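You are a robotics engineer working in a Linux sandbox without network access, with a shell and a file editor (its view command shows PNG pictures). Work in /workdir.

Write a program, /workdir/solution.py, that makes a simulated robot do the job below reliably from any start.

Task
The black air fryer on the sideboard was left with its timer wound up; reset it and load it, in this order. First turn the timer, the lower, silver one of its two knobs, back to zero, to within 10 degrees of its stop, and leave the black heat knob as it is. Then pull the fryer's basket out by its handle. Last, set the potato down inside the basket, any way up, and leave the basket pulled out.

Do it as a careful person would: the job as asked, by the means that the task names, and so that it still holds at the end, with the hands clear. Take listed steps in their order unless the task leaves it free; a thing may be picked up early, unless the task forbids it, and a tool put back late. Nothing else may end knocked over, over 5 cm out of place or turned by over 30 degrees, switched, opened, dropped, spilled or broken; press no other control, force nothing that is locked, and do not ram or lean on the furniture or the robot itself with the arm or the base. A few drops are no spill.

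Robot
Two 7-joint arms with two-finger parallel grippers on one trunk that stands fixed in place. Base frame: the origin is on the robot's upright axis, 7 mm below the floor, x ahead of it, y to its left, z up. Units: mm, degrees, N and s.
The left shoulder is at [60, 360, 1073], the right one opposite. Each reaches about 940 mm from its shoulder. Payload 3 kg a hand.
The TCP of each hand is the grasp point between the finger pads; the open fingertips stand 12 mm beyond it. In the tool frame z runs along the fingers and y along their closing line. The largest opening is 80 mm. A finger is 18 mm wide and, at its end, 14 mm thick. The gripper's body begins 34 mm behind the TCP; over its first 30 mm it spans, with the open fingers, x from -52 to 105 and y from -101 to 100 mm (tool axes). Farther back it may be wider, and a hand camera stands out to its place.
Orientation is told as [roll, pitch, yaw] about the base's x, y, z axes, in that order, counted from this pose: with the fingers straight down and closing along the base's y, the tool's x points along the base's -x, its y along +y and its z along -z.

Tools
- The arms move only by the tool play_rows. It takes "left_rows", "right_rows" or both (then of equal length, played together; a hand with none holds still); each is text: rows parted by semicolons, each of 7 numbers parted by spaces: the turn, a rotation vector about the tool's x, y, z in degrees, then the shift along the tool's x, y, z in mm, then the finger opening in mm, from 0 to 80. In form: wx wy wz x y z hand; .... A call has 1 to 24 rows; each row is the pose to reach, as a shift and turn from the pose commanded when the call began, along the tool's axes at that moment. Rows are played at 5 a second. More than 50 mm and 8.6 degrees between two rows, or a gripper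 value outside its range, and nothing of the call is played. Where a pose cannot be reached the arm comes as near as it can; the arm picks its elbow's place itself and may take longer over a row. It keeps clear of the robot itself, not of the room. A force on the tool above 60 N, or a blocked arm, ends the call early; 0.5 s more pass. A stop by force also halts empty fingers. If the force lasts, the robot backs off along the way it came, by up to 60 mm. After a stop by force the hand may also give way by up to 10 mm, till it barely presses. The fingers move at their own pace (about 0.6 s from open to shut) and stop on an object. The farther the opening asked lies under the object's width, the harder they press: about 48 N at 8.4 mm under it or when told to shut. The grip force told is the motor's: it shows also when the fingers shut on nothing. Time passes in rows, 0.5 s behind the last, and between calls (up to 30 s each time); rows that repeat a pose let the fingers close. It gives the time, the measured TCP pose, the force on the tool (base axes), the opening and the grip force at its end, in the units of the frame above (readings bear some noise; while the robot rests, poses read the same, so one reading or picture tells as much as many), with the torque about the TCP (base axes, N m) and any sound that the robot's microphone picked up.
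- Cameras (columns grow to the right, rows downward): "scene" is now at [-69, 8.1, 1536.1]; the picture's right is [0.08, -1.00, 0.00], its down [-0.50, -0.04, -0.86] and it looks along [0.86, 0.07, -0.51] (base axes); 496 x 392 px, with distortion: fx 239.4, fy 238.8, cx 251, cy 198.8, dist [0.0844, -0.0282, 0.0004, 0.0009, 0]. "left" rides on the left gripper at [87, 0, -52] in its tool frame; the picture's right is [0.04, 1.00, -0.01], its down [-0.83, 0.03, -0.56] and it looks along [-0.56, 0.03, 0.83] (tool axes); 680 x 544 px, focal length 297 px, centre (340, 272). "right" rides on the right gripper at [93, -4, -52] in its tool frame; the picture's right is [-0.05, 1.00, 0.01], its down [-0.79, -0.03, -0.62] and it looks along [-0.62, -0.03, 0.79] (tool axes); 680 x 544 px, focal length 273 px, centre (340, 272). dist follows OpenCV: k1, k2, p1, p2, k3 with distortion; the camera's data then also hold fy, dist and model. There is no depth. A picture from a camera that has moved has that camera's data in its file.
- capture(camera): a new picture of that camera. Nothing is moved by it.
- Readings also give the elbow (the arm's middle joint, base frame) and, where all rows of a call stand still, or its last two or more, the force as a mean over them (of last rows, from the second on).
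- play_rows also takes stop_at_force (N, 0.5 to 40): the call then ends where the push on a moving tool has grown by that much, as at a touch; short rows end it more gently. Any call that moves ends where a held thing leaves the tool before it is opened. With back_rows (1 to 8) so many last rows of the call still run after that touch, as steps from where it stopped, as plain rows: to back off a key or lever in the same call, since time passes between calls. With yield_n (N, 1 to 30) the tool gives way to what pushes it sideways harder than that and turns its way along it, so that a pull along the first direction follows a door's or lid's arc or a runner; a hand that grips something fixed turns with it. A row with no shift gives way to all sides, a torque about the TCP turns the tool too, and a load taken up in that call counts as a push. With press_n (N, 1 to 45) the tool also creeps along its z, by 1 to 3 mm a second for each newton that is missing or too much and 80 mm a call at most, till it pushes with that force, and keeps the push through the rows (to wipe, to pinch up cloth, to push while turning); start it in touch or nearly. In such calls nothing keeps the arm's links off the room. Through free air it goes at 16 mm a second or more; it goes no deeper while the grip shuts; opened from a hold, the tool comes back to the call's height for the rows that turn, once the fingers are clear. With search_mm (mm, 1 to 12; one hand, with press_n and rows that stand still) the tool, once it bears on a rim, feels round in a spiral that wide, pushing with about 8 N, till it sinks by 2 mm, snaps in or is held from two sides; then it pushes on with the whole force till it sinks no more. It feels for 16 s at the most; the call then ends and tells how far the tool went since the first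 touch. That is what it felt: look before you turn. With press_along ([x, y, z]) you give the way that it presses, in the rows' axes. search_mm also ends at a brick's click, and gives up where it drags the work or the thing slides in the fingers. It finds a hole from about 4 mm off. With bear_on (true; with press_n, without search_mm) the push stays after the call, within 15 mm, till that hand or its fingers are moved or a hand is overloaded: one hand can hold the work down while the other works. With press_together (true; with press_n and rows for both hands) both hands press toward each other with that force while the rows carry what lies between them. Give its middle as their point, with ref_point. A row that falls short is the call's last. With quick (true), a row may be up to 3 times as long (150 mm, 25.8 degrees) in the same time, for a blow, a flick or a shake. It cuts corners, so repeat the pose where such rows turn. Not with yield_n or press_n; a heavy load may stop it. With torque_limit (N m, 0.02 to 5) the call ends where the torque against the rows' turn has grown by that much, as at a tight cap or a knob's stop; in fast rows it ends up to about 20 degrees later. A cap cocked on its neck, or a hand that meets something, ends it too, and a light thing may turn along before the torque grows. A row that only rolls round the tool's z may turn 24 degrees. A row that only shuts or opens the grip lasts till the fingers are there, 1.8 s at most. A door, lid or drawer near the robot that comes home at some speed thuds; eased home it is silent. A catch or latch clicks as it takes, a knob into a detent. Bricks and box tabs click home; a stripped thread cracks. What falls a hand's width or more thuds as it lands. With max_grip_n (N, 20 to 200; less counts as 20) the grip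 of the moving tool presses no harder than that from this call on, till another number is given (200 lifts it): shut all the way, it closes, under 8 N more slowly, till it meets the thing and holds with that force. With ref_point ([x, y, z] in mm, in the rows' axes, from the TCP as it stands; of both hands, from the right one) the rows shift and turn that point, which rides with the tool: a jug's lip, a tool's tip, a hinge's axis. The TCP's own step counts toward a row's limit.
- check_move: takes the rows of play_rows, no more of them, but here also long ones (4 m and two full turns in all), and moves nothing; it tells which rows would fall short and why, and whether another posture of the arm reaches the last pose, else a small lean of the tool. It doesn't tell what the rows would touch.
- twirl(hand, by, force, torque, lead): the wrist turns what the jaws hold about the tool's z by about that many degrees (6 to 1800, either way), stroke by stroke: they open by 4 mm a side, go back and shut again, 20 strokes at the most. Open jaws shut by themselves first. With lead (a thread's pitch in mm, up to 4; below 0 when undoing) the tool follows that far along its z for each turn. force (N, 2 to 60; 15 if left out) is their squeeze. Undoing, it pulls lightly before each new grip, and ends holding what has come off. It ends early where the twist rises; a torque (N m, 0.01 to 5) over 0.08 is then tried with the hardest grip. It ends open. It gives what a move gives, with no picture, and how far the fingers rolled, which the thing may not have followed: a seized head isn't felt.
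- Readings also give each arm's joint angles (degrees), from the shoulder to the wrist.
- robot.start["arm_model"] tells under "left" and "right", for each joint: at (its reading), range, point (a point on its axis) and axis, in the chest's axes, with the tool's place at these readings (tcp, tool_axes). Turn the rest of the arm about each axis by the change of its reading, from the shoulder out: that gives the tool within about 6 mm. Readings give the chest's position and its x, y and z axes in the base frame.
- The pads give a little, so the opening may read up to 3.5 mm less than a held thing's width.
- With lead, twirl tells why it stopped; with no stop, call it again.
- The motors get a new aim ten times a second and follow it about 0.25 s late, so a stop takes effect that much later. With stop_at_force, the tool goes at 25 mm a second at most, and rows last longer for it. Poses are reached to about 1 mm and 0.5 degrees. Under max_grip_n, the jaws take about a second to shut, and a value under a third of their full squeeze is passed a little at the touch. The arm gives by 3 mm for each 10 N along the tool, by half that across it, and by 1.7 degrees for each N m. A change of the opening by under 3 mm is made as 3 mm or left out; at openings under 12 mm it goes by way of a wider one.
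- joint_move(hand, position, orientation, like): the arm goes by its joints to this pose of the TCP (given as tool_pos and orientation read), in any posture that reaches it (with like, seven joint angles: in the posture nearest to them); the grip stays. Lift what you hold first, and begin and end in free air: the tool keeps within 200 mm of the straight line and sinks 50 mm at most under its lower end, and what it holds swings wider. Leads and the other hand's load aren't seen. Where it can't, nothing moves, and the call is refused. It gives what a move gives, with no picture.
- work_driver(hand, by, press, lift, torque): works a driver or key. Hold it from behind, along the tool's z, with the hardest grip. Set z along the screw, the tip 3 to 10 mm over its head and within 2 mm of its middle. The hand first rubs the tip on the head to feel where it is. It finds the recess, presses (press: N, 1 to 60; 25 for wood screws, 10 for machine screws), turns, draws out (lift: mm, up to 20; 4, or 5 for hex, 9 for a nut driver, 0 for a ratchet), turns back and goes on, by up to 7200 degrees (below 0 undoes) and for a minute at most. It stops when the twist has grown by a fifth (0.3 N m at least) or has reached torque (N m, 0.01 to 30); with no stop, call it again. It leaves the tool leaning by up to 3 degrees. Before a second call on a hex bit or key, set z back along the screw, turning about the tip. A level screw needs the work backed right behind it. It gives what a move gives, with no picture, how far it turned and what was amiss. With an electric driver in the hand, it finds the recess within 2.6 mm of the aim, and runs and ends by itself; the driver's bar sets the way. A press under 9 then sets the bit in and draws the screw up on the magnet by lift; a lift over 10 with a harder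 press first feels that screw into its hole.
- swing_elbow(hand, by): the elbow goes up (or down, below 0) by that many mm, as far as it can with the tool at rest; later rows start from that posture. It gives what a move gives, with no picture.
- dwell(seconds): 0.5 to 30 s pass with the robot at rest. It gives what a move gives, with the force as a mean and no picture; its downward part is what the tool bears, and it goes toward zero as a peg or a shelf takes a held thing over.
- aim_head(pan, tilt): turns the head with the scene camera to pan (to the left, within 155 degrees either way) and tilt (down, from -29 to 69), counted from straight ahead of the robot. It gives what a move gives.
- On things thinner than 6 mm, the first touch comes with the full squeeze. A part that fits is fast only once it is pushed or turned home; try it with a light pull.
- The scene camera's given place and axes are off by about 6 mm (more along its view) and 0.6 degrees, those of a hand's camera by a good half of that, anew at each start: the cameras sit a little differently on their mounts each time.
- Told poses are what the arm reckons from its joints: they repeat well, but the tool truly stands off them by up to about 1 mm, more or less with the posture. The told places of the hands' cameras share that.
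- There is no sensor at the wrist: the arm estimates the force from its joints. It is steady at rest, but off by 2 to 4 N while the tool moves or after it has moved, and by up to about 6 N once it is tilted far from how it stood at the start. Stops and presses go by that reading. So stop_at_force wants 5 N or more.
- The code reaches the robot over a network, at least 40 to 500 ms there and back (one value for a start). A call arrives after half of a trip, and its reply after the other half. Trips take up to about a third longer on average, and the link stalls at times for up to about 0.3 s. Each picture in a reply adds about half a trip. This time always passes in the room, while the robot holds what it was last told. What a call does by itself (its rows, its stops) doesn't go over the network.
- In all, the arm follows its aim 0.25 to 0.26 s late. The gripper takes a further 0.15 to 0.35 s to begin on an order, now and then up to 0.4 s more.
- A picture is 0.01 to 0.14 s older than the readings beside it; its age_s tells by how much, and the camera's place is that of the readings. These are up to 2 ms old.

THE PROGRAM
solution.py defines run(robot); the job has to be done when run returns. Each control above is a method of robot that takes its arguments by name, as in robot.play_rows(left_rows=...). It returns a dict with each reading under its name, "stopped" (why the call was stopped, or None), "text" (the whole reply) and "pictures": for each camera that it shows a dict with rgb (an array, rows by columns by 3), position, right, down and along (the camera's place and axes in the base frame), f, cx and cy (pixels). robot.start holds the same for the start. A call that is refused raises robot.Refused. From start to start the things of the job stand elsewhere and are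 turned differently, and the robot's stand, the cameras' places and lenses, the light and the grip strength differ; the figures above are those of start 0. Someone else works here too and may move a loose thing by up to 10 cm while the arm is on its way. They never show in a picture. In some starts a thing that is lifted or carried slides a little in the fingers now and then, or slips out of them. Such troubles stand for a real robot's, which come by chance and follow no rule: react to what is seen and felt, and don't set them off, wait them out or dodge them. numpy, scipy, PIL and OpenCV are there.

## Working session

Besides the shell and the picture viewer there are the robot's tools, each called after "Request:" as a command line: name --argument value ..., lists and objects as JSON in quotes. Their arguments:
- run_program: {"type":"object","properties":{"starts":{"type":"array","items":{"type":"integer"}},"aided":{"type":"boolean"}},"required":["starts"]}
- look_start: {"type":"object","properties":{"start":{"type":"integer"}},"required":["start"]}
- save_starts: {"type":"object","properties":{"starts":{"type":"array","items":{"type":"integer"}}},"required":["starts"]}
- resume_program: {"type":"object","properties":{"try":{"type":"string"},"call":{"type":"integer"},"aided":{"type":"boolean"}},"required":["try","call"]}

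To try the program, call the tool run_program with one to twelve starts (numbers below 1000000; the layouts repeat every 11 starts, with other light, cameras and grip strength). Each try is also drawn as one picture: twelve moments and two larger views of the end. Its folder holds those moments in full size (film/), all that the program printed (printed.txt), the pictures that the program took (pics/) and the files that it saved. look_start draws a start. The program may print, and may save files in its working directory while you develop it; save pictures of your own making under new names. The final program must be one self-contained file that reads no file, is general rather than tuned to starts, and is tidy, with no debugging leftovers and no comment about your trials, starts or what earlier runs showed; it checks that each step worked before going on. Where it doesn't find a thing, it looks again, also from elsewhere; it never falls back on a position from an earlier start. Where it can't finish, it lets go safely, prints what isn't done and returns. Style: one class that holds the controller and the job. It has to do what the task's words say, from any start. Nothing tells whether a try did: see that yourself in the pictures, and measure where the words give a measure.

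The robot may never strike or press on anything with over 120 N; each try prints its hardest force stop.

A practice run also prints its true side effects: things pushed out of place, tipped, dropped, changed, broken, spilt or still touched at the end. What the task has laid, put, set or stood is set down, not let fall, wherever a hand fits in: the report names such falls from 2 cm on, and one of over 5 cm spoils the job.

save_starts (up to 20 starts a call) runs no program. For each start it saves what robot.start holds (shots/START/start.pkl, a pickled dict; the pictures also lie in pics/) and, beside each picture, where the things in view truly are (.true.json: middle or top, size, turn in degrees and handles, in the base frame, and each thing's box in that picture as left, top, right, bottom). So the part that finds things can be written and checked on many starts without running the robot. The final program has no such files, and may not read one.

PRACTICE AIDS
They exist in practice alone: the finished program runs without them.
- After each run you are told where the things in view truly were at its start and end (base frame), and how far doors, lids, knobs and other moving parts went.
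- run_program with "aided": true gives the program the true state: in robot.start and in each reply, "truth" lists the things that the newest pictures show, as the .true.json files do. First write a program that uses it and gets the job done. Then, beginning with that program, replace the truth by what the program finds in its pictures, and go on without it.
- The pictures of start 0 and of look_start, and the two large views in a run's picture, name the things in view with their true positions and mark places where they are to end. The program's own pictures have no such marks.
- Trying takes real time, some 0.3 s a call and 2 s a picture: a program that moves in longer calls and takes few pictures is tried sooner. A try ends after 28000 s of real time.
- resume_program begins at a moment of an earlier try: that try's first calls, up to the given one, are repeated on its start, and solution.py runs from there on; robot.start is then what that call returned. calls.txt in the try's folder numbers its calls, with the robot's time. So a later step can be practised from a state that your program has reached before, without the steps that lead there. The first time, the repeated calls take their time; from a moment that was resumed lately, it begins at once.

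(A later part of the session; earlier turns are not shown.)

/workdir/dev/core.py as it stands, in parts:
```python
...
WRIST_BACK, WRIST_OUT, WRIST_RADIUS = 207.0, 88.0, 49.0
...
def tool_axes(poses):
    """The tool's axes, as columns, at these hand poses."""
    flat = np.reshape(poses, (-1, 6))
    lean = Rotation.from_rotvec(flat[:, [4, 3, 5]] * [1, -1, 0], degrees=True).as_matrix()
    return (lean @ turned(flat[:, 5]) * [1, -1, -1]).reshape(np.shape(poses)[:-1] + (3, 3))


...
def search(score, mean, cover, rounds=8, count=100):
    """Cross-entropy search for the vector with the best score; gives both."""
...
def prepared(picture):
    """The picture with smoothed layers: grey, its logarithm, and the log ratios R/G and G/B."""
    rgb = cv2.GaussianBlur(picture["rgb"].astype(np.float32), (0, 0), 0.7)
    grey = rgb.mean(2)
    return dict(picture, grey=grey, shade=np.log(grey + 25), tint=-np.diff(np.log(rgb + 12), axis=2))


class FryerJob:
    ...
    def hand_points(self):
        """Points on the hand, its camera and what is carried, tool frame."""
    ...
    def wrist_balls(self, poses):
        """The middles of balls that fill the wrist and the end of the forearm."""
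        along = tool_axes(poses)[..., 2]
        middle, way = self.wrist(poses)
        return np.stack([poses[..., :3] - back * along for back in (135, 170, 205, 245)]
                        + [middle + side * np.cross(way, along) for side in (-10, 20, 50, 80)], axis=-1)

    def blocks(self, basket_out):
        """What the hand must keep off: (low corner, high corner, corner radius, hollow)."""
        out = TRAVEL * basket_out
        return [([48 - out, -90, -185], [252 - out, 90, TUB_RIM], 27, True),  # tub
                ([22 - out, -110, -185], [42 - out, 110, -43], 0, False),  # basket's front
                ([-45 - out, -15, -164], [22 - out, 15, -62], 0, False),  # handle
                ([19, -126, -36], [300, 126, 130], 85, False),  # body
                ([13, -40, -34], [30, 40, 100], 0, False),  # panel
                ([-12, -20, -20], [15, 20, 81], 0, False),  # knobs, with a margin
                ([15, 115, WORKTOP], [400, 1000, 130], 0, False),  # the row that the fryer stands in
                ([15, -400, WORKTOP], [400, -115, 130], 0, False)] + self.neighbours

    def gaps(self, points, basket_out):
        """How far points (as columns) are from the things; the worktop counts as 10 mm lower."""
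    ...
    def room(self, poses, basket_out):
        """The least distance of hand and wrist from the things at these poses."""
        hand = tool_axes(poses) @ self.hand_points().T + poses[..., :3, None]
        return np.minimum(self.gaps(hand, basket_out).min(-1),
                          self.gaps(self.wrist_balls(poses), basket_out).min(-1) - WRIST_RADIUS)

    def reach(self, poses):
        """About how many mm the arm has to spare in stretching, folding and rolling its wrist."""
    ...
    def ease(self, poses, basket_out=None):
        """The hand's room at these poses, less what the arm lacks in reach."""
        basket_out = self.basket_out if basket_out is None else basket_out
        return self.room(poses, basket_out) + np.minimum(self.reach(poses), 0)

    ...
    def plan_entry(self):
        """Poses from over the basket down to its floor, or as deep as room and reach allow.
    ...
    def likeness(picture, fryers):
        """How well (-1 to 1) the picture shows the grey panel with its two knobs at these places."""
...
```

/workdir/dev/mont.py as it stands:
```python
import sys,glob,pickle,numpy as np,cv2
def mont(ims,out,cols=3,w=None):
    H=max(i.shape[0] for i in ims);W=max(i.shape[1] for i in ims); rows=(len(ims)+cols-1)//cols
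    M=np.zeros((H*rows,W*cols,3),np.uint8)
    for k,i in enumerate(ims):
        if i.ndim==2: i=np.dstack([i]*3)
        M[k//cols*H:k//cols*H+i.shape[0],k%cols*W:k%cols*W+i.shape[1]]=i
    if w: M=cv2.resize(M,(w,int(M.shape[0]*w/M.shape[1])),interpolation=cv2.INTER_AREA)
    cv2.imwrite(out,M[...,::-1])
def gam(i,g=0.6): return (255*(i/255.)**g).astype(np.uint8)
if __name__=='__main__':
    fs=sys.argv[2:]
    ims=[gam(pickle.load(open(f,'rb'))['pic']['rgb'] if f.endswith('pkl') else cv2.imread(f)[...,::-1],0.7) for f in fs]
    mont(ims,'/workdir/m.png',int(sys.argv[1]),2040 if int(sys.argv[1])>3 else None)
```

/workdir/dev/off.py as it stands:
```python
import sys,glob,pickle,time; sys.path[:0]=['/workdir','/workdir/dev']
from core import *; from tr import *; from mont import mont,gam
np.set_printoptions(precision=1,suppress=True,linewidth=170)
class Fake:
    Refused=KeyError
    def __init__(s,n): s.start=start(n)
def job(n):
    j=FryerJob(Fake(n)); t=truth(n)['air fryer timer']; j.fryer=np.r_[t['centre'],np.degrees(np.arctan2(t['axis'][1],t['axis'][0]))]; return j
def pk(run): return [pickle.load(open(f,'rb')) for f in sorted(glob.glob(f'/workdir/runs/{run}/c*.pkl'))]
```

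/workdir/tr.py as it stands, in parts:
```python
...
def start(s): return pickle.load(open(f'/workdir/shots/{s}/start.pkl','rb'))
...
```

```bash
cd /workdir; cut -c1-170 runs/013_start20/log.txt; echo; sed -n '/survey/,$p' runs/013_start22/log.txt | sed -n '/<< slide/,$p' | cut -c1-200
```

```text
  #1 play_ t2 [ 498.9  175.2 1278.6    0.     0.   179.9] F [ 0.6 -2.7  0.2] w 80.0 q [  9 -14  12 103   3  90  20]   
  #2 play_ t4 [ 498.7  175.6 1278.7    0.1   -0.   179.9] F [ 0.5 -2.4 -1. ] w 80.0 q [  9 -14  12 103   3  90  20]   
>> find_fryer
<< spot_fryer [ 779.4 -127.9 1083.    -3.5]  1.3s
  #3 play_ t8 [ 498.7  175.1 1278.7   23.8  -25.6  132.9] F [ 2.4 -2.2 -0.8] w 80.0 q [ 20 -32  -2 131  19  51 -36]   
  #4 capture c01
  #5 capture c02
<< spot_fryer [ 784.8 -128.3 1082.4   -5. ]  0.8s
  #6 play_ t12 [ 349.7  421.  1329.9   -0.1    0.   179.9] F [ 1.  -1.8  0.7] w 80.0 q [ -2 -41  -5 117  -4 104  -7]   
  #7 aim_h t13 [ 349.9  420.8 1329.9   -0.1    0.   179.8] F [ 1.1 -2.   1. ] w 80.0 q [ -2 -41  -5 117  -4 104  -7]   
  #8 capture c03
  #9 capture c04
<< spot_fryer [ 784.8 -129.8 1085.3   -2.6]  0.8s
  #10 play_ t18 [ 350.8  420.7 1329.8   21.8  -27.6  128.5] F [-0.6 -2.  -0.6] w 80.0 q [ 16 -59 -24 132   7  83 -53]   
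  #11 capture c05
  #12 capture c06
<< spot_fryer [ 783.  -129.  1085.5   -3.4]  0.8s
  #13 play_ t22 [ 349.   459.5 1330.4    0.2    0.3  180.2] F [-0.2 -2.   0.6] w 80.0 q [ -3 -40  -9 116  -6 103 -11]   
  #14 aim_h t23 [ 349.1  459.6 1330.3    0.2    0.3  180.1] F [-0.2 -2.   0.6] w 80.0 q [ -3 -40  -9 116  -6 103 -11]   
  #15 capture c07
  #16 capture c08
<< spot_fryer [ 746.4  778.7 1041.    -6.3]  0.7s
  #17 play_ t27 [ 349.8  460.4 1330.4   23.9   18.8  218.6] F [-0.4 -2.4 -0.3] w 80.0 q [-17 -59   2 137 -10  74  24]   
  #18 capture c09
  #19 capture c10
<< spot_fryer [ 446.7  606.6 1117.7  100.9]  0.8s
  #20 play_ t30 [ 350.2  379.4 1329.9   -0.2    0.4  180.2] F [ 1.1 -0.8 -0.7] w 80.0 q [ -2 -42  -1 118  -1 104  -2]   
  #21 aim_h t32 [ 350.2  379.5 1329.9   -0.1    0.4  180.2] F [ 1.1 -0.8 -0.6] w 80.0 q [ -2 -42  -1 118  -1 104  -2]   
  #22 capture c11
  #23 capture c12
<< spot_fryer [ 778.8 -132.5 1084.9   -2.9]  0.7s
  #24 play_ t36 [ 350.   379.9 1329.3   22.5  -26.9  129.8] F [ 0.7 -2.4  1.6] w 80.0 q [ 16 -61 -20 135   8  80 -48]   
  #25 capture c13
  #26 capture c14
<< spot_fryer [ 786.4 -132.3 1079.6   -5. ]  0.8s
  #27 play_ t41 [ 350.   499.1 1329.8   -0.2   -0.2  180. ] F [ 0.2 -3.7  1.1] w 80.0 q [ -3 -38 -13 114  -8 103 -15]   
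  #28 aim_h t43 [ 350.   499.1 1329.9   -0.2   -0.2  179.9] F [ 0.1 -4.   1.1] w 80.0 q [ -3 -38 -13 114  -8 103 -15]   
  #29 capture c15
  #30 capture c16
<< spot_fryer [ -88.9  191.8 1128.6   65.5]  0.8s
  #31 play_ t47 [ 349.8  499.4 1329.6   21.9  -27.2  128.5] F [ 1.3 -3.4 -0.1] w 80.0 q [ 15 -56 -33 125   3  88 -60]   
  #32 capture c17
  #33 capture c18
<< spot_fryer [ -76.6  200.6 1054.7   71.1]  0.8s
!! find_fryer RuntimeError('the air fryer is not to be seen')
>> withdraw
<< withdraw None  0.0s

<< slide_basket None  46.3s
  #49 capture c15
<< spot_potato ('outline', array([-86.3, 267.2]), array([85.4, 53.7]))  0.0s
<< plan_route [array([-160.6,  269.9,   10.8,   19.4,    0.5,    0.1])]  0.0s
  #50 play_ t106 [-160.1  269.9   11.9   19.6    0.6    0.2] F [1.1 0.1 0.1] w 80.0 q [ -13   20   29   97  -16   46 -166]   
  #51 capture c16
<< spot_potato ('outline', array([-86.1, 265.3]), array([64.4, 56.5]))  0.0s
<< plan_grasp (array([ -86.2,  265.5, -191. ,    5.7,    8.2,   55. ]), np.True_) ({'basket_out': True}, np.float32(16.040445), np.float64(40.20129178160221)) 0.2s
>> pick
<< plan_route [array([ -92.7,  256.2, -127. ,    5.7,    8.2,   55. ])]  0.0s
  #52 play_ t109 [ -93.2  256.4 -127.5    5.7    8.6   55.1] F [ 0.1 -0.1 -0.8] w 80.0 q [   7   47   14   67  -22   64 -109]   
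  #53 capture c17
<< spot_potato ('outline', array([-87.4, 265.1]), array([65. , 54.4]))  0.0s
  #54 play_ t113 [ -86.2  265.5 -190.4    5.8    8.    55. ] F [-0.6 -0.2  0.5] w 80.0 q [   6   53   13   66  -22   58 -109] {'stop_at_force': 6}  
  #55 play_ t116 [ -86.3  265.3 -190.5    5.8    8.    55. ] F [-0.4 -0.2  0.7] w 53.6 q [   6   53   13   66  -22   58 -109] {'max_grip_n': 40}  
  #56 play_ t118 [ -87.5  263.1 -166.5    5.4    7.9   55. ] F [-0.2  1.7 -1.9] w 53.6 q [   6   51   14   65  -22   61 -110]   
<< pick True  18.0s
>> set_in_basket
<< plan_entry [[ -77.8   -5.3   -9.8   22.7   -5.6  -37.8] [ -34.1   -1.1 -140.1   28.8   -2.6  -36.5]] (array([26. , 21.3, 19.8, 17.5, 16.3, 14.3, 10.5,  7.2,  4.3,  2.5,  2.8,  0.8,  1.5], dtype=flo
<< plan_route [[-101.   256.  -139.7    5.4    7.9   55. ] [-150.6  170.2    3.6   22.7   -5.6  -37.8] [ -77.8   -5.3   -9.8   22.7   -5.6  -37.8]]  0.3s
  #57 play_ t124 [-87.4  16.4  -8.8  22.5  -5.3 -37.6] F [ 0.3  2.  -1.3] w 53.6 q [  12   49   33   58  -33   58 -183]   
  #58 play_ t125 [-79.1  -6.2 -11.2  22.5  -5.5 -38.2] F [-1.7  1.2 -1.9] w 53.6 q [  17   55   32   47  -34   61 -185]   
  #59 dwell t126 [-78.8  -6.5 -11.1  22.5  -5.5 -38.1] F [-1.3  0.6 -1.7] w 53.6 q [  17   55   32   47  -34   62 -185]   
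  #60 play_ t132 [-44.8   0.8 -97.6  25.5  -3.2 -36.2] F [-0.4  0.  -1. ] w 53.6 q [  21   67   28   36  -36   56 -184] {'stop_at_force': 6}  
  #61 play_ t134 [ -40.9   -0.3 -112.7   27.    -3.4  -36. ] F [ 1.2  0.9 -0.9] w 53.6 q [  21   68   27   37  -37   53 -183] {'stop_at_force': 6} stopped in row 6 (left hand): the force on the tool c
  #62 dwell t135 [ -42.1    0.6 -112.4   26.7   -2.9  -36. ] F [ 5.2 -1.6 -1.8] w 53.6 q [  21   68   27   38  -37   54 -183]   
  #63 play_ t140 [-78.   -6.  -10.2  22.9  -5.9 -38.3] F [ 0.7  1.3 -2.2] w 53.6 q [  17   54   32   48  -33   61 -185]   
  #64 play_ t143 [-130.4    0.1   69.6   65.4    6.1    4.9] F [-0.   0.1 -2.4] w 53.6 q [ 32  26   1  88 -83  27 -86]   
  #65 capture c18
<< fit_fryer None (array([ 865.2,  -90.7, 1082.1,   -9.1]), array([-2.5,  3.8, -2.9, -0.3,  0.4,  0.1])) 0.0s
<< plan_entry [[ -77.8   -5.3   -9.8   22.7   -5.6  -37.8] [ -34.1   -1.1 -140.1   28.8   -2.6  -36.5]] (array([26. , 21.3, 19.8, 17.5, 16.3, 14.3, 10.5,  7.2,  4.3,  2.5,  2.8,  0.8,  1.5], dtype=flo
<< plan_route [array([-77.8,  -5.3,  -9.8,  22.7,  -5.6, -37.8])]  0.0s
  #66 play_ t147 [-78.   -5.7 -10.3  22.7  -5.8 -37.5] F [-0.4 -0.3 -1.3] w 53.6 q [  18   54   30   47  -32   61 -185]   
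  #67 dwell t148 [-78.   -5.6 -10.1  22.8  -5.8 -37.4] F [-0.5 -0.3 -1.3] w 53.6 q [  18   54   30   47  -32   61 -185]   
  #68 play_ t154 [-44.6   0.3 -97.1  25.2  -3.8 -36.7] F [-0.2  0.9 -1. ] w 53.6 q [  22   68   26   34  -34   57 -186] {'stop_at_force': 6}  
  #69 play_ t156 [ -41.3    0.4 -114.5   26.3   -2.9  -36.4] F [ 6.8 -0.1  0.7] w 53.6 q [  22   69   25   35  -35   55 -184] {'stop_at_force': 6} stopped in row 7 (left hand): the force on the tool c
  #70 dwell t158 [ -42.7    1.5 -114.8   25.7   -2.6  -36.2] F [ 8.3  2.4 -0.9] w 53.6 q [  22   69   25   35  -35   55 -184]   
  #71 play_ t162 [-79.1  -7.7 -10.9  24.2  -6.1 -39. ] F [-0.7  1.3 -1.6] w 53.6 q [  17   52   30   51  -32   58 -185]   
  #72 play_ t165 [-129.     0.4   70.3   64.8    6.     4.6] F [ 0.3  1.5 -2.2] w 53.6 q [ 34  26  -1  88 -80  27 -88]   
  #73 capture c19
<< fit_fryer None (array([ 865. ,  -90. , 1082.4,   -9.3]), array([-2.5,  3.8, -2.9, -0.3,  0.4,  0.1])) 0.0s
!! set_in_basket RuntimeError('the hand does not get down into the basket')
>> withdraw
<< plan_route [[ -76.5  215.7  -36.3   64.8    6.     4.6] [ -99.9  227.7  -73.3   20.     0.     0. ] [ -99.7  286.  -155.    20.     0.     0. ]]  0.3s
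  #74 play_ t171 [-100.9  285.4 -155.9   19.9   -0.2    0.3] F [-0.6  1.4  0.2] w 53.6 q [ -12   43   28   88  -31   35 -159]   
  #75 play_ t175 [ -99.3  285.1 -187.1   20.    -0.1   -0.2] F [-0.4  0.5 -0.7] w 53.6 q [ -10   46   26   88  -33   33 -158] {'stop_at_force': 5} stopped in row 14 (left hand): the force on the tool 
  #76 play_ t176 [ -99.3  285.1 -187.1   20.    -0.1   -0.2] F [-0.3  0.8 -0.4] w 71.4 q [ -10   46   26   88  -33   33 -158]   
  #77 play_ t179 [-117.   285.6 -140.1   20.    -0.1   -0.2] F [-0.1  0.7 -0.3] w 71.4 q [ -13   39   29   93  -31   35 -159] {'stop_at_force': 10}  
<< plan_route [array([-230.,  200.,  150.,   10.,    0.,    0.])]  0.0s
  #78 play_ t183 [-230.6  198.8  149.9   10.     0.2   -0.2] F [-0.6  0.7 -1.4] w 80.0 q [ -16   13   42   84  -12   76 -163]   
<< withdraw None  27.3s
```

```bash
cd /workdir; python3 dev/mont.py 3 runs/013_start20/c0[1-6].pkl
```

```text
(no output)
```

View /workdir/m.png

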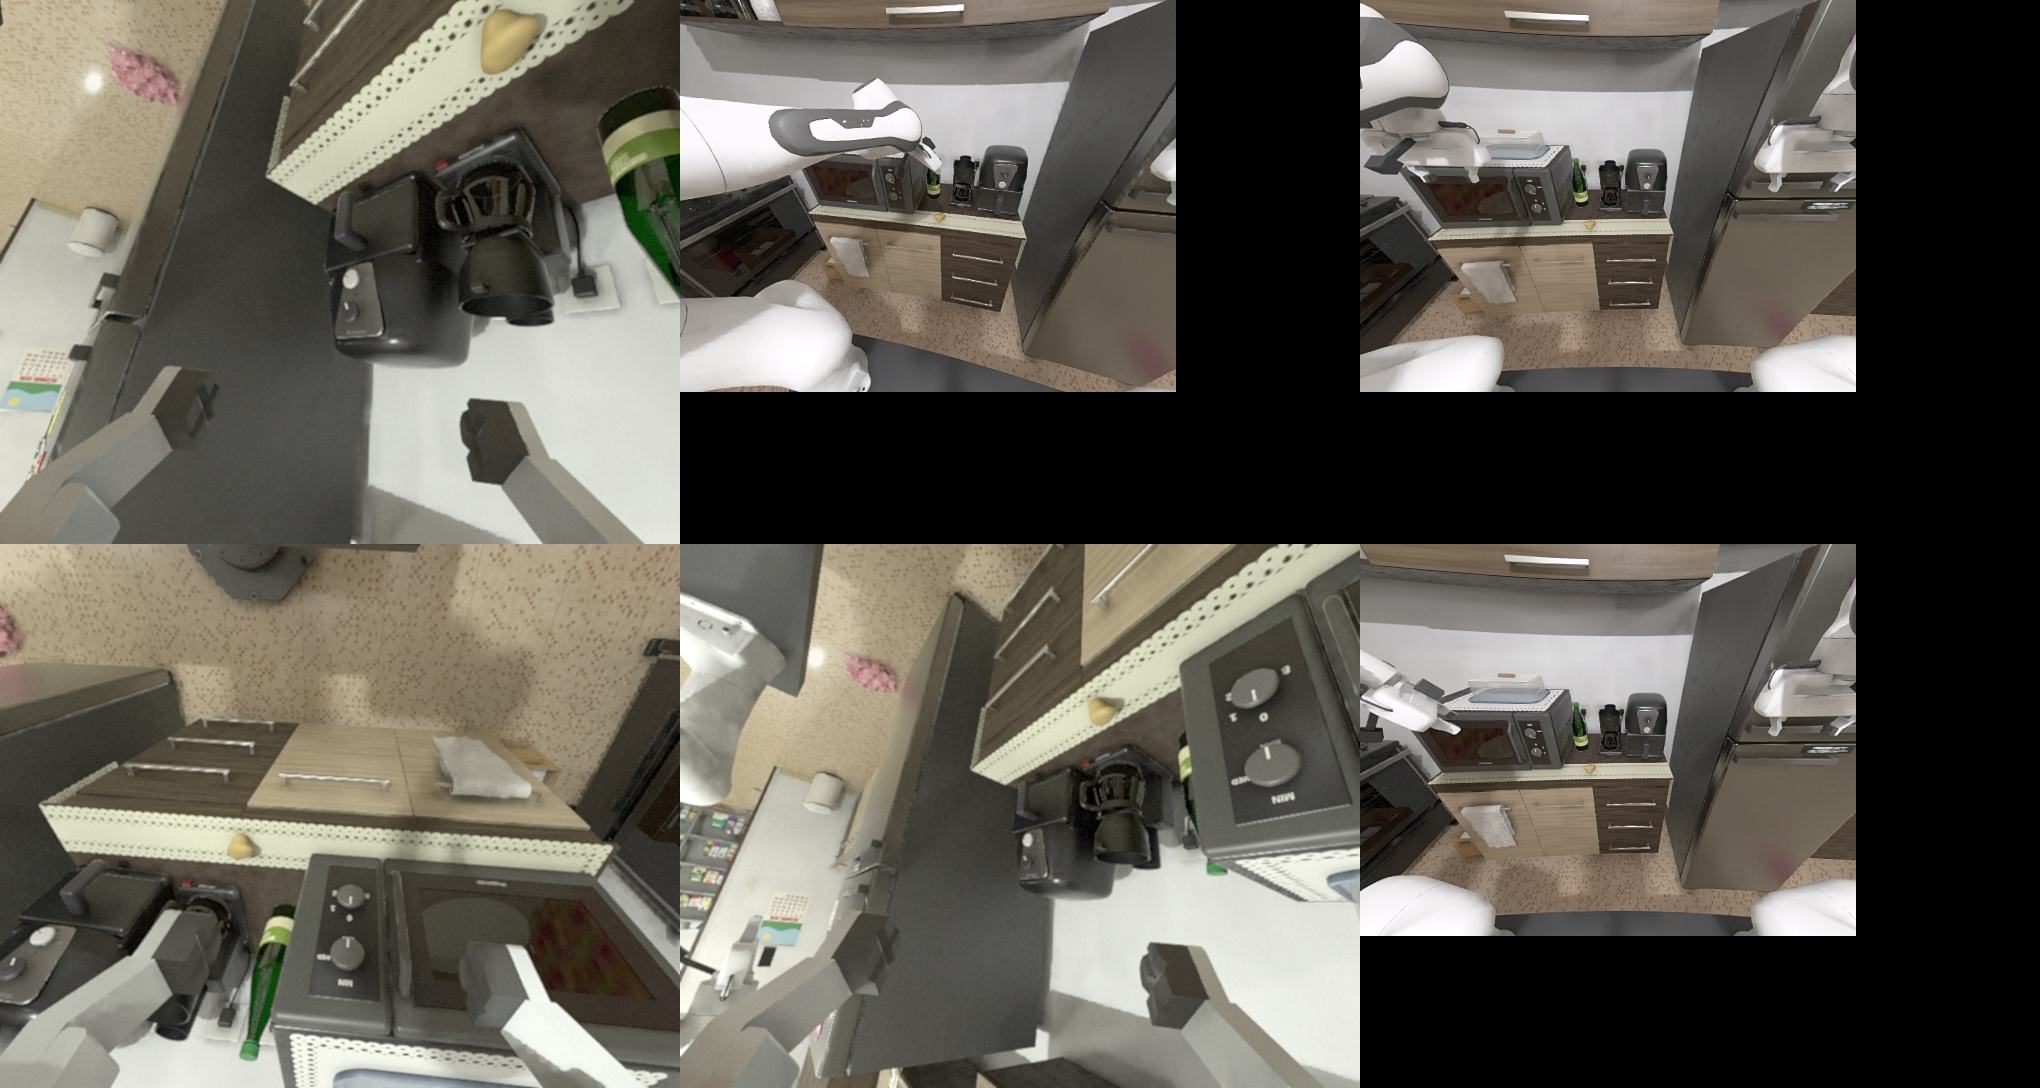

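```bash
cd /workdir/dev; cat > o4.py <<'E'
from off import *
names='tub front handle body panel knobs rowL rowR mw mw2 fridge'.split()
def why(j,p,lim=5.5,out_=True):
    p=np.array(p,float); B=j.blocks(out_); H=j.hand_points(); W=tool_axes(p)@H.T+p[:3,None]; out=[]
    for n,b in zip(names,B):
        j.blocks=lambda o,b=b:[b]; g=j.gaps(W,True); gw=j.gaps(j.wrist_balls(p),True)-WRIST_RADIUS; del j.blocks
        if gw.min()<lim: out.append(f'{n} ball{gw.argmin()} {gw.min():.1f}')
        while g.min()<lim:
            i=g.argmin(); out.append(f'{n} {g[i]:.1f} h{H[i].round().astype(int)} w{W[:,i].round().astype(int)}'); g[np.linalg.norm(H-H[i],axis=1)<40]=99
    return out
E
cat > o8.py <<'E'
from o4 import *
j=job(22); j.basket_out=j.carrying=True
P=pk('013_start22'); print([p['fryer'] for p in P[-8:]]); j.fryer=P[-3]['fryer']
print(j.plan_entry()[-7:])
for p in ([-40.9,-.3,-112.7,27,-3.4,-36],[-42.1,.6,-112.4,26.7,-2.9,-36],[-41.3,.4,-114.5,26.3,-2.9,-36.4],[-44.6,.3,-97.1,25.2,-3.8,-36.7]): print(why(j,p,8))
j=job(20); P=pk('013_start20')
for g in ([779.4,-127.9,1083,-3.5],[784.8,-128.3,1082.4,-5],[783,-129,1085.5,-3.4],j.fryer):
  print(100*np.array([j.likeness(prepared(p),np.array([g]))[0] for p in list(j.robot.start['pictures'].values())+[p['pic'] for p in P[:6]]]))
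E
python3 o8.py; sed -n '/survey/,$p' ../runs/013_start16/log.txt | grep -v capture | cut -c1-180
```

```text
[array([ 865.2,  -90.2, 1082.3,   -9.2]), array([ 865.2,  -90.2, 1082.3,   -9.2]), array([ 865.2,  -90.2, 1082.3,   -9.2]), array([ 865.2,  -90.2, 1082.3,   -9.2]), array([ 865.2,  -90.2, 1082.3,   -9.2]), array([ 865.2,  -90.2, 1082.3,   -9.2]), array([ 865.2,  -90.2, 1082.3,   -9.2]), array([ 865.2,  -90.2, 1082.3,   -9.2])]
[[ -54.    -5.6  -75.8   22.1   -7.5  -39.1]
 [ -49.    -0.9  -86.8   23.4   -5.5  -39. ]
 [ -44.7    0.5  -97.6   25.3   -3.4  -36.3]
 [ -42.5   -0.7 -108.4   26.2   -4.   -35.3]
 [ -39.5   -0.8 -119.    27.2   -2.9  -37.2]
 [ -35.7   -0.5 -129.6   28.7   -1.9  -35.8]
 [ -34.1   -1.1 -140.1   28.8   -2.6  -36.5]]
['tub 3.2 h[ 18  98 -59] w[-107  -87  -75]', 'tub 6.9 h[-23  96 -83] w[-146  -60  -69]', 'front 2.7 h[-27  94 -99] w[-155  -56  -56]', 'body 2.8 h[103 -11 -49] w[ 16 -47 -25]', 'panel 6.6 h[ 94 -10 -55] w[  7 -43 -24]', 'knobs 6.8 h[ 70 -15 -64] w[-12 -25 -25]']
['tub 3.6 h[ 18  98 -59] w[-108  -86  -75]', 'tub 6.4 h[-23  96 -83] w[-147  -60  -69]', 'front 1.9 h[-27  94 -99] w[-156  -56  -56]', 'body 3.5 h[103 -11 -49] w[ 16 -47 -26]', 'panel 7.1 h[ 94 -10 -55] w[  6 -43 -24]', 'knobs 6.7 h[ 70 -15 -64] w[-12 -25 -25]']
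['tub 3.8 h[ 18  98 -59] w[-108  -86  -77]', 'tub 6.2 h[-23  96 -83] w[-146  -59  -71]', 'tub 7.6 h[ -12 -100  -35] w[-11  90 -65]', 'front 2.7 h[-27  94 -99] w[-155  -55  -57]', 'body 2.5 h[103 -11 -49] w[ 17 -48 -28]', 'panel 6.5 h[ 94 -10 -55] w[  7 -43 -27]']
['tub 4.7 h[ 12 100 -35] w[-106  -85  -81]', 'front 4.3 h[-25  95 -91] w[-154  -56  -44]', 'body 4.5 h[103 -11 -49] w[ 15 -48 -11]', 'panel 7.5 h[103 -11 -49] w[ 15 -48 -11]', 'knobs 4.6 h[ 70 -15 -64] w[-13 -24 -10]']
[91.1 91.2 35.2 74.1 91.6 90.6  0.  61.5 90.5]
[93.2 86.1 37.7 74.7 93.9 92.6  0.  58.  92.5]
[93.9 79.3 34.5 69.  94.6 93.9  0.  53.1 93.8]
[83.  94.7 40.9 79.2 83.1 81.8  0.  63.4 81.9]
<< survey_worktop None (([-121.0, 456.0, -215.0], [400, 1000, 130], 0, False), array([-99.7, 284. ])) 3.3s
<< spot_potato ('outline', array([-82.8, 140.9]), array([67.3, 56.1]))  0.0s
<< plan_route [array([-148.9,  144.7,   11. ,   20. ,   -0.7,   -0.9])]  0.0s
  #34 play_ t61 [-148.9  144.3   10.7   20.    -0.5   -0.8] F [-1.5  2.6  0.1] w 80.1 q [  13    7    9  114  -14   42 -147]   
<< spot_potato ('outline', array([-84.1, 141.5]), array([69.3, 52.5]))  0.0s
<< plan_grasp (array([ -82.3,  141.9, -188.7,   14.5,  -27.2,  105. ]), np.False_) ({'basket_out': True}, np.float32(6.0090027), np.float64(173.92247059478564)) 0.3s
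<< plan_grasp (array([ -84.1,  141.9, -191. ,   19.7,    3.5,   10. ]), np.True_) ({'basket_out': False}, np.float32(16.819445), np.float64(125.20066554795704)) 0.3s
>> pick
<< plan_route [array([-106. ,  138.1, -129.9,   19.7,    3.5,   10. ])]  0.0s
  #36 play_ t64 [-106.4  137.7 -130.    19.4    3.4    9.9] F [ 0.4  1.5 -1.7] w 80.1 q [  16   25    4  109  -24   32 -128]   
<< spot_potato ('outline', array([-87.8, 142.7]), array([79.5, 55.2]))  0.0s
  #38 play_ t68 [ -83.1  142.1 -190.2   19.9    3.4    9.9] F [-0.3  0.8  1.4] w 80.1 q [  17   34    3  105  -27   27 -126] {'stop_at_force': 6}  
  #39 play_ t70 [ -83.1  142.  -190.1   19.9    3.4    9.9] F [-0.4  0.6  1.4] w 52.5 q [  17   34    3  105  -27   27 -126] {'max_grip_n': 40}  
  #40 play_ t72 [ -89.7  141.  -167.5   19.9    3.4   10. ] F [-0.2  1.8 -1.6] w 52.5 q [  16   30    4  106  -26   28 -126]   
<< pick True  15.5s
>> set_aside
<< plan_route [array([ -99.7,  284. , -166. ,   19.7,    3.5,   10. ])]  0.0s
  #41 play_ t74 [-100.3  284.2 -165.7   19.6    3.5   10.3] F [-0.4  1.1 -0.9] w 52.5 q [   2   23    4  119  -24   21 -139]   
  #42 play_ t76 [ -99.5  283.7 -190.1   19.8    3.3    9.8] F [-0.1 -0.1  0.4] w 52.5 q [   3   26    3  119  -26   18 -138] {'stop_at_force': 5} stopped in row 11 (left hand): the
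  #43 play_ t78 [ -99.5  283.7 -190.1   19.8    3.3    9.8] F [ 0.1 -0.1  0. ] w 70.5 q [   3   26    3  119  -26   18 -138]   
  #44 play_ t80 [-121.7  279.7 -129.    19.8    3.3    9.8] F [-0.1  0.8 -1.1] w 70.5 q [   1   16    7  124  -23   23 -140]   
<< set_aside None  17.7s
  #45 play_ t81 [-121.7  279.7 -129.    19.8    3.3    9.8] F [-0.1  0.9 -1. ] w 80.1 q [   1   16    7  124  -23   23 -140]   
<< spot_potato ('outline', array([-103.8,  284.1]), array([80.8, 54.7]))  0.0s
<< plan_route [array([-169.9,  287.8,   11. ,   20. ,   -0.7,   -0.9])]  0.0s
  #47 play_ t83 [-169.3  287.7   10.9   20.1   -0.5   -1. ] F [-0.8  0.6 -0.8] w 80.1 q [  -3   -4   12  128   -4   36 -166]   
<< spot_potato ('outline', array([-100.5,  282.9]), array([70.3, 52.5]))  0.0s
<< plan_grasp (array([-100.6,  283.2, -191. ,    9.8,    1.7,   10. ]), np.True_) ({'basket_out': True}, np.float32(18.53772), np.float64(95.67600307881281)) 0.2s
>> slide_basket
<< plan_route [array([-220.,  120.,   70.,   20.,    0.,    0.])]  0.0s
  #49 play_ t86 [-219.9  120.1   70.4   19.7   -0.1    0.1] F [-1.4  2.   0.6] w 80.1 q [   5   -5   22  119  -10   49 -144]   
  #50 joint t89 [-219.9   29.4   20.1   89.1   12.2    8.1] F [ 0.   2.5 -0.2] w 80.1 q [  41    8    5  127 -116   68  -40]   
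  #51 play_ t91 [-130.3    0.7   69.7   65.     5.8    4.9] F [ 0.1  2.  -0.2] w 80.1 q [ 32  14   4 104 -86  40 -75]   
<< fit_fryer None (array([ 813.4,   -2.1, 1072.9,    3.1]), array([-1.4,  4.7, -4.6, -0.2, -0. ,  0.1])) 0.0s
  #53 play_ t94 [ -70.5    0.3 -118.3   90.    -0.2   -0. ] F [ 1.3  1.  -1.5] w 60.1 q [  38   39   -3   99 -133   58  -28]   
  #54 play_ t96 [ -34.8   -0.1 -118.5   89.9   -0.2   -0. ] F [ 0.6  1.5 -0.8] w 60.1 q [  36   44   -3   91 -133   54  -29] {'stop_at_force': 8}  
  #55 play_ t98 [ -34.7    0.1 -118.4   90.    -0.    -0. ] F [-0.   3.4  1.4] w 29.9 q [  36   44   -3   91 -133   54  -29] {'max_grip_n': 60}  
  #56 play_ t106 [-208.8    0.4 -118.3   90.    -0.    -0. ] F [ 2.   5.4 -1.4] w 29.9 q [  46   26    0  123 -127   70  -25] {'stop_at_force': 40, 'yield_n': 8}  
  #57 play_ t110 [-234.9   -0.3 -118.6   90.    -0.    -0. ] F [ 1.3  4.2 -0.2] w 29.9 q [  47   24    1  126 -125   72  -24] {'stop_at_force': 7} stopped in row 17 (left hand): th
  #58 play_ t112 [-234.9   -0.3 -118.6   90.    -0.    -0. ] F [ 0.4  0.1 -0.2] w 59.8 q [  47   24    1  126 -125   72  -24]   
  #59 play_ t114 [-280.4   -0.5   42.8   90.     0.1    0.1] F [-0.1  0.2 -1.1] w 79.8 q [  48    1    4  133 -116   65  -40]   
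  #60 play_ t116 [-129.3   -0.5   69.4   64.9    5.8    4.9] F [0.7 1.6 0. ] w 79.8 q [ 37  14  -1 104 -84  38 -75]   
<< fit_fryer None (array([ 813.7,   -2.8, 1073. ,    3.2]), array([-1.4,  4.7, -4.6, -0.2, -0. ,  0.1])) 0.0s
<< slide_basket None  47.5s
<< spot_potato ('outline', array([-102. ,  282.8]), array([66. , 67.8]))  0.0s
<< plan_route [array([-168.1,  286.5,   11. ,   20. ,   -0.7,   -0.9])]  0.0s
  #63 play_ t119 [-168.4  285.9   11.4   20.    -0.9   -0.7] F [-1.3  1.   0.5] w 79.8 q [  20   -4  -11  128   -7   37 -164]   
<< spot_potato ('outline', array([-100.3,  282.7]), array([67.7, 55.1]))  0.0s
<< plan_grasp (array([-100.3,  283.1, -191. ,    9.8,    1.7,   10. ]), np.True_) ({'basket_out': True}, np.float32(18.315432), np.float64(95.67789069058404)) 0.2s
>> pick
<< plan_route [array([-111.5,  281.2, -127. ,    9.8,    1.7,   10. ])]  0.0s
  #65 play_ t121 [-110.8  282.1 -127.6   10.     1.7    9.7] F [-0.4 -0.1  1. ] w 79.8 q [  21   20  -13  115    1   36 -159]   
<< spot_potato ('outline', array([-105.9,  283.8]), array([85.7, 55. ]))  0.0s
  #67 play_ t125 [-100.2  283.7 -190.4    9.9    1.8   10.1] F [-1.2  0.5 -0.2] w 79.8 q [  19   28  -11  114    3   30 -160] {'stop_at_force': 6}  
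  #68 play_ t127 [-100.3  283.7 -190.2    9.9    1.8   10.1] F [-1.2  0.8  0.1] w 52.5 q [  19   27  -11  114    3   30 -160] {'max_grip_n': 40}  
  #69 play_ t129 [-102.7  282.7 -166.6   10.     1.8   10.1] F [-1.2 -0.  -1.3] w 52.5 q [  19   25  -12  114    2   32 -159]   
<< pick True  16.5s
>> set_in_basket
<< plan_entry [[ -74.9    0.1   -9.3    9.    -4.3  -43.7] [ -43.1    0.2 -163.    10.5   -2.2  -43.7]] (array([16.8, 16.6, 16.6, 16.6, 15.7, 12.1, 10.4,  8.8,  7.8,  7.2,  7.3,  8
<< plan_route [[-103.7  288.3 -135.1   10.     1.8   10.1] [-167.1  139.5   23.3    9.    -4.3  -43.7] [ -74.9    0.1   -9.3    9.    -4.3  -43.7]]  0.3s
  #70 play_ t134 [-74.5  -0.5 -10.3   8.6  -4.1 -43.7] F [-1.   0.3 -0.6] w 51.7 q [  28   38    1   67   -2   65 -192]   
  #71 dwell t135 [-74.4  -0.5 -10.5   8.6  -4.1 -43.7] F [-0.9  0.6 -0.2] w 51.7 q [  28   38    1   67   -2   65 -192]   
  #72 play_ t141 [ -57.3   -0.6 -103.7    7.8   -3.1  -46.1] F [-0.8 -0.2  0.2] w 51.7 q [  27   46    2   67   -3   59 -194] {'stop_at_force': 6}  
  #73 play_ t144 [ -43.4   -0.9 -154.1   10.4   -2.5  -43.4] F [-0.7 -0.8  0.8] w 51.7 q [  29   50   -1   67   -3   52 -191] {'stop_at_force': 6} stopped in row 15 (left hand): th
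  #74 dwell t146 [ -43.4   -1.  -154.1   10.4   -2.5  -43.4] F [-0.9 -0.8  0.9] w 51.7 q [  29   50   -1   67   -3   52 -191]   
  #75 play_ t148 [ -43.2   -0.1 -154.4   10.4   -1.9  -43.4] F [-1.4  0.2  0.7] w 69.7 q [  29   51   -2   67   -3   53 -191]   
  #76 play_ t153 [-74.8   0.3  -9.7   9.1  -4.4 -44.1] F [-1.2 -0.2 -1. ] w 69.7 q [  27   37    2   69   -2   64 -192]   
  #77 play_ t154 [-74.9   0.2  -9.8   9.   -4.5 -44.1] F [-1.2 -0.2 -0.8] w 69.7 q [  27   37    2   69   -2   64 -192]   
<< set_in_basket None  35.8s
  #78 play_ t155 [-74.9   0.1  -8.8   9.   -4.5 -44.1] F [-1.2 -0.3 -1.1] w 79.8 q [  27   37    2   68   -2   64 -192]   
<< spot_potato ('outline', array([-50.8,  12.5]), array([70.8, 80.1]))  0.0s
<< plan_route [[-164.6  122.2   10.2    9.    -4.5  -44.1] [-156.3  163.8  -10.2   20.    -0.7   -0.9] [-116.9   16.2   11.    20.    -0.7   -0.9]]  0.3s
  #80 play_ t160 [-117.9   16.1   10.    20.2   -0.8   -0.7] F [-0.  -0.5  0.7] w 79.8 q [  33   22   -2   92  -12   49 -140]   
<< spot_potato ('outline', array([-43.5,  -1. ]), array([61.4, 76.3]))  0.0s
>> withdraw
<< plan_route [array([-230.,  200.,  150.,   10.,    0.,    0.])]  0.0s
  #82 play_ t163 [-229.6  201.1  150.3    9.9   -0.3   -0.1] F [ 0.5 -0.2  0.3] w 79.8 q [  25   -9   -5  109   -5   71 -156]   
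<< withdraw None  2.8s
```

```bash
cd /workdir/dev; sed -i 's/\[42 - out, 110, -43\]/[44 - out, 110, -43]/' core.py; cat > o8.py <<'E'
from o4 import *
j=job(22); j.basket_out=j.carrying=True
def sc(p): return 6*np.minimum(np.minimum(j.ease(p)-4,0),np.minimum(75-np.abs(p[:,0]+50),65-np.abs(p[:,1])))-p[:,2]
R=[]
for spin in range(-60,250,20):
    for ll in (-25,0,25):
      for a,la in ((-40,22),(-90,0)):
        R.append(search(sc,[a,ll,-125,la,ll,spin],np.diag([12.,12,8,10,10,8])**2,14,120))
R.sort(key=lambda a:-a[1]); seen=[]
for p,v in R:
    if any(np.abs(p-s)[3:].max()<15 for s in seen) or len(seen)>11: continue
    seen.append(p); p,v=search(sc,p,np.diag([4.,4,3,3,3,3])**2,30,200); print(p,'room %.1f reach %.1f'%(j.room(p,True),j.reach(p)),[w.split(' w')[0] for w in why(j,p,4.6)])
E
time python3 o8.py
```

```text
[-101.6   25.2 -198.5    2.    -6.1   -0.1] room -4.5 reach 0.0 ['tub ball0 -2.5', 'tub -4.5 h[ 10 -66 -34]', 'tub -4.5 h[-52  15 -82]', 'tub -4.5 h[ 21 -68 -98]', 'tub -4.5 h[-21 -68 -98]', 'tub -3.4 h[-20 -13  28]', 'tub -3.1 h[-52 -15 -45]', 'tub -0.4 h[28  0 28]', 'front ball4 -4.5', 'front -3.4 h[-20 -13  28]', 'front -0.5 h[-52  15 -82]', 'front -0.4 h[28  0 28]', 'front 0.9 h[-52 -15 -45]', 'handle -3.4 h[-20 -13  28]', 'handle -0.4 h[28  0 28]', 'body -3.4 h[-20 -13  28]', 'body -0.4 h[28  0 28]', 'panel -3.4 h[-20 -13  28]', 'panel -0.4 h[28  0 28]', 'knobs -3.4 h[-20 -13  28]', 'knobs -0.4 h[28  0 28]', 'rowL -3.4 h[-20 -13  28]', 'rowL -0.4 h[28  0 28]', 'rowR -3.4 h[-20 -13  28]', 'rowR -0.4 h[28  0 28]']
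[ -94.1   58.6 -197.5    5.2    6.2    0.3] room -3.4 reach 0.0 ['tub ball0 -2.3', 'tub -3.4 h[-23 -57 -98]', 'tub -3.4 h[-20  13  28]', 'tub -3.4 h[-15 -50 -34]', 'tub -3.4 h[ 23 -57 -98]', 'tub -1.4 h[-52 -15 -82]', 'tub 2.3 h[-52  15 -45]', 'tub 2.3 h[28  0 28]', 'front ball1 -0.4', 'front -3.4 h[-20  13  28]', 'front 2.3 h[28  0 28]', 'front 2.6 h[-52 -15 -82]', 'handle -3.4 h[-20  13  28]', 'handle 2.3 h[28  0 28]', 'body -3.4 h[-20  13  28]', 'body 2.3 h[28  0 28]', 'panel -3.4 h[-20  13  28]', 'panel 2.3 h[28  0 28]', 'knobs -3.4 h[-20  13  28]', 'knobs 2.3 h[28  0 28]', 'rowL -3.4 h[-20  13  28]', 'rowL 2.3 h[28  0 28]', 'rowR -3.4 h[-20  13  28]', 'rowR 2.3 h[28  0 28]']
[ -99.2   15.8 -195.2    2.5   -9.4   19.2] room -5.7 reach 0.0 ['tub ball0 -0.8', 'tub -5.7 h[ 21 -68 -98]', 'tub -5.7 h[-21 -68 -98]', 'tub -5.7 h[ 14 -75 -35]', 'tub -4.8 h[-52 -15 -82]', 'tub -0.8 h[  0 -18  28]', 'front ball4 -5.7', 'front -0.8 h[  0 -18  28]', 'front -0.8 h[-52 -15 -82]', 'handle -0.8 h[  0 -18  28]', 'body -0.8 h[  0 -18  28]', 'panel -0.8 h[  0 -18  28]', 'knobs -0.8 h[  0 -18  28]', 'rowL -0.8 h[  0 -18  28]', 'rowR -0.8 h[  0 -18  28]']
[ -31.5   -0.7 -132.1   30.8   -1.1  141.5] room 4.0 reach 0.0 ['tub 4.0 h[ 12 100 -35]', 'tub 4.0 h[ -12 -100  -35]', 'front 4.0 h[   4 -101 -124]', 'handle ball7 4.0']
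[ -45.4  -13.5 -131.5   24.7   -8.8   35.6] room 4.0 reach 1.3 ['tub 4.0 h[   6 -101 -102]', 'body 4.0 h[115  15 -63]', 'knobs 4.0 h[  62   62 -118]']
[-100.    35.9 -202.4    1.6   -5.5   61. ] room -7.5 reach -0.0 ['tub ball0 -7.5', 'tub -7.5 h[-14 -62 -35]', 'tub -7.5 h[ 20 -13  28]', 'tub -7.5 h[ 70  15 -82]', 'tub -6.8 h[ 23 -57 -98]', 'tub -6.5 h[-23 -57 -98]', 'tub -5.9 h[  85   40 -118]', 'tub -3.3 h[-28   0  28]', 'tub -3.3 h[ 53 -15 -45]', 'tub 1.2 h[  51    6 -118]', 'front ball4 -7.5', 'front -7.5 h[-23 -57 -98]', 'front -7.5 h[ 20 -13  28]', 'front -7.4 h[-10 -66 -34]', 'front -6.7 h[ 20 -80 -97]', 'front -3.3 h[-28   0  28]', 'front 1.1 h[ 14 -97 -58]', 'handle -7.5 h[ 20 -13  28]', 'handle -3.3 h[-28   0  28]', 'body -7.5 h[ 20 -13  28]', 'body -3.3 h[-28   0  28]', 'panel -7.5 h[ 20 -13  28]', 'panel -3.3 h[-28   0  28]', 'knobs -7.5 h[ 20 -13  28]', 'knobs -3.3 h[-28   0  28]', 'rowL -7.5 h[ 20 -13  28]', 'rowL -3.3 h[-28   0  28]', 'rowR -7.5 h[ 20 -13  28]', 'rowR -3.3 h[-28   0  28]']
[-105.2   45.3 -204.5    0.5   -1.7  156.5] room -8.2 reach 0.0 ['tub ball0 -8.2', 'tub -8.2 h[ 53 -15 -82]', 'tub -8.2 h[20 13 28]', 'tub -8.2 h[ 15  50 -34]', 'tub -7.7 h[   6   51 -118]', 'tub -7.0 h[ 18 -91 -97]', 'tub -6.9 h[-28   0  28]', 'tub -6.3 h[-28  70 -99]', 'tub -5.1 h[ 14 -98 -50]', 'tub -2.3 h[ 53  15 -45]', 'tub -1.1 h[  51    6 -118]', 'front ball4 -4.5', 'front -8.2 h[ 70   0 -45]', 'front -8.2 h[20 13 28]', 'front -6.9 h[-28   0  28]', 'front -4.2 h[ 53 -15 -82]', 'front -3.8 h[  68   23 -150]', 'front -3.0 h[ 18 -91 -97]', 'front -1.1 h[ 14 -98 -50]', 'handle -8.2 h[20 13 28]', 'handle -6.9 h[-28   0  28]', 'body -8.2 h[20 13 28]', 'body -6.9 h[-28   0  28]', 'panel -8.2 h[20 13 28]', 'panel -6.9 h[-28   0  28]', 'knobs -8.2 h[20 13 28]', 'knobs -6.9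 h[-28   0  28]', 'rowL -8.2 h[20 13 28]', 'rowL -6.9 h[-28   0  28]', 'rowR -8.2 h[20 13 28]', 'rowR -6.9 h[-28   0  28]']
[ -85.7   39.8 -198.2    7.2   -0.1  244.5] room -7.0 reach 0.0 ['tub ball0 1.1', 'tub -7.0 h[ 14  75 -35]', 'tub -7.0 h[ 28  59 -99]', 'tub -4.7 h[115  15 -63]', 'tub -4.3 h[-28  70 -99]', 'tub -3.5 h[20 13 28]', 'tub -3.3 h[-52  15 -82]', 'tub 0.5 h[-28   0  28]', 'tub 2.2 h[  68   23 -118]', 'front ball4 -7.0', 'front -7.0 h[ 14  75 -35]', 'front -7.0 h[ 28  59 -99]', 'front -6.6 h[-25  95 -91]', 'front -5.7 h[  85   40 -118]', 'front -4.4 h[-16  98 -51]', 'front -3.5 h[20 13 28]', 'front -2.9 h[  23   68 -150]', 'front -0.7 h[115  15 -63]', 'front 0.5 h[-28   0  28]', 'front 2.1 h[  68   23 -150]', 'handle -4.4 h[  62   62 -118]', 'handle -3.5 h[20 13 28]', 'handle 0.5 h[-28   0  28]', 'body -3.5 h[20 13 28]', 'body 0.5 h[-28   0  28]', 'panel -3.5 h[20 13 28]', 'panel 0.5 h[-28   0  28]', 'knobs -3.5 h[20 13 28]', 'knobs 0.5 h[-28   0  28]', 'rowL -3.5 h[20 13 28]', 'rowL 0.5 h[-28   0  28]', 'rowR -3.5 h[20 13 28]', 'rowR 0.5 h[-28   0  28]']
[ -47.6   34.7 -130.5   28.1   17.6  -28.1] room 3.6 reach 0.0 ['tub 3.6 h[-27  94 -99]', 'tub 3.6 h[-14 -75 -35]', 'tub 3.6 h[ -9 -54  12]', 'front ball0 3.6', 'handle ball7 3.6', 'body 3.6 h[114 -10 -66]']
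[ -78.8   56.1 -196.6    9.9    5.1   89.3] room -7.0 reach 1.7 ['tub ball0 -2.4', 'tub -7.0 h[ 14 -75 -35]', 'tub -7.0 h[-21 -68 -98]', 'tub -7.0 h[ 53  15 -82]', 'tub -6.5 h[ 21 -68 -98]', 'tub -3.2 h[ 53 -15 -45]', 'tub -3.1 h[-20 -13  28]', 'tub 3.4 h[28  0 28]', 'front ball4 -7.0', 'front -7.0 h[ 13 -88 -35]', 'front -7.0 h[-21 -68 -98]', 'front -6.8 h[ 21 -68 -98]', 'front -3.1 h[-20 -13  28]', 'front 3.4 h[28  0 28]', 'handle ball7 -3.4', 'handle -3.1 h[-20 -13  28]', 'handle 3.4 h[28  0 28]', 'body -3.1 h[-20 -13  28]', 'body 3.4 h[28  0 28]', 'panel -3.1 h[-20 -13  28]', 'panel 3.4 h[28  0 28]', 'knobs -3.1 h[-20 -13  28]', 'knobs 3.4 h[28  0 28]', 'rowL -3.1 h[-20 -13  28]', 'rowL 3.4 h[28  0 28]', 'rowR -3.1 h[-20 -13  28]', 'rowR 3.4 h[28  0 28]']
[-107.4   41.1 -205.3    1.3   -0.8  223. ] room -8.8 reach 2.3 ['tub ball0 -7.5', 'tub -8.8 h[20 13 28]', 'tub -8.5 h[ 70   0 -82]', 'tub -8.1 h[-28   0  28]', 'tub -7.6 h[-14  62 -35]', 'tub -7.0 h[  29   47 -100]', 'tub -6.7 h[ -29   47 -100]', 'tub -5.1 h[ 53  15 -45]', 'tub 0.8 h[  51    6 -118]', 'tub 1.3 h[-52  15 -82]', 'front ball4 -4.7', 'front -8.8 h[ 91  -9 -69]', 'front -8.8 h[20 13 28]', 'front -8.8 h[ 14  75 -35]', 'front -8.1 h[-28   0  28]', 'front -7.4 h[ 28  59 -99]', 'front -4.3 h[  23   68 -150]', 'front -2.8 h[  68   23 -118]', 'front -1.1 h[ 53  15 -45]', 'front 4.0 h[  51    6 -150]', 'handle -8.8 h[20 13 28]', 'handle -8.1 h[-28   0  28]', 'handle -6.8 h[ 92  17 -66]', 'handle -1.1 h[  85   40 -118]', 'body -8.8 h[20 13 28]', 'body -8.1 h[-28   0  28]', 'panel -8.8 h[20 13 28]', 'panel -8.1 h[-28   0  28]', 'knobs -8.8 h[20 13 28]', 'knobs -8.1 h[-28   0  28]', 'rowL -8.8 h[20 13 28]', 'rowL -8.1 h[-28   0  28]', 'rowR -8.8 h[20 13 28]', 'rowR -8.1 h[-28   0  28]']
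[ -32.1   -1.1 -136.6   29.9   -2.7  -37.1] room 2.1 reach -0.0 ['tub 2.1 h[ -11 -100  -46]', 'tub 2.1 h[-27  94 -99]', 'tub 2.1 h[ 25  95 -91]', 'tub 2.7 h[ 16  98 -51]', 'front ball4 2.1', 'handle ball7 2.9', 'body 2.1 h[108 -11 -58]']
real	0m6.419s
user	0m5.840s
sys	0m0.785s
```

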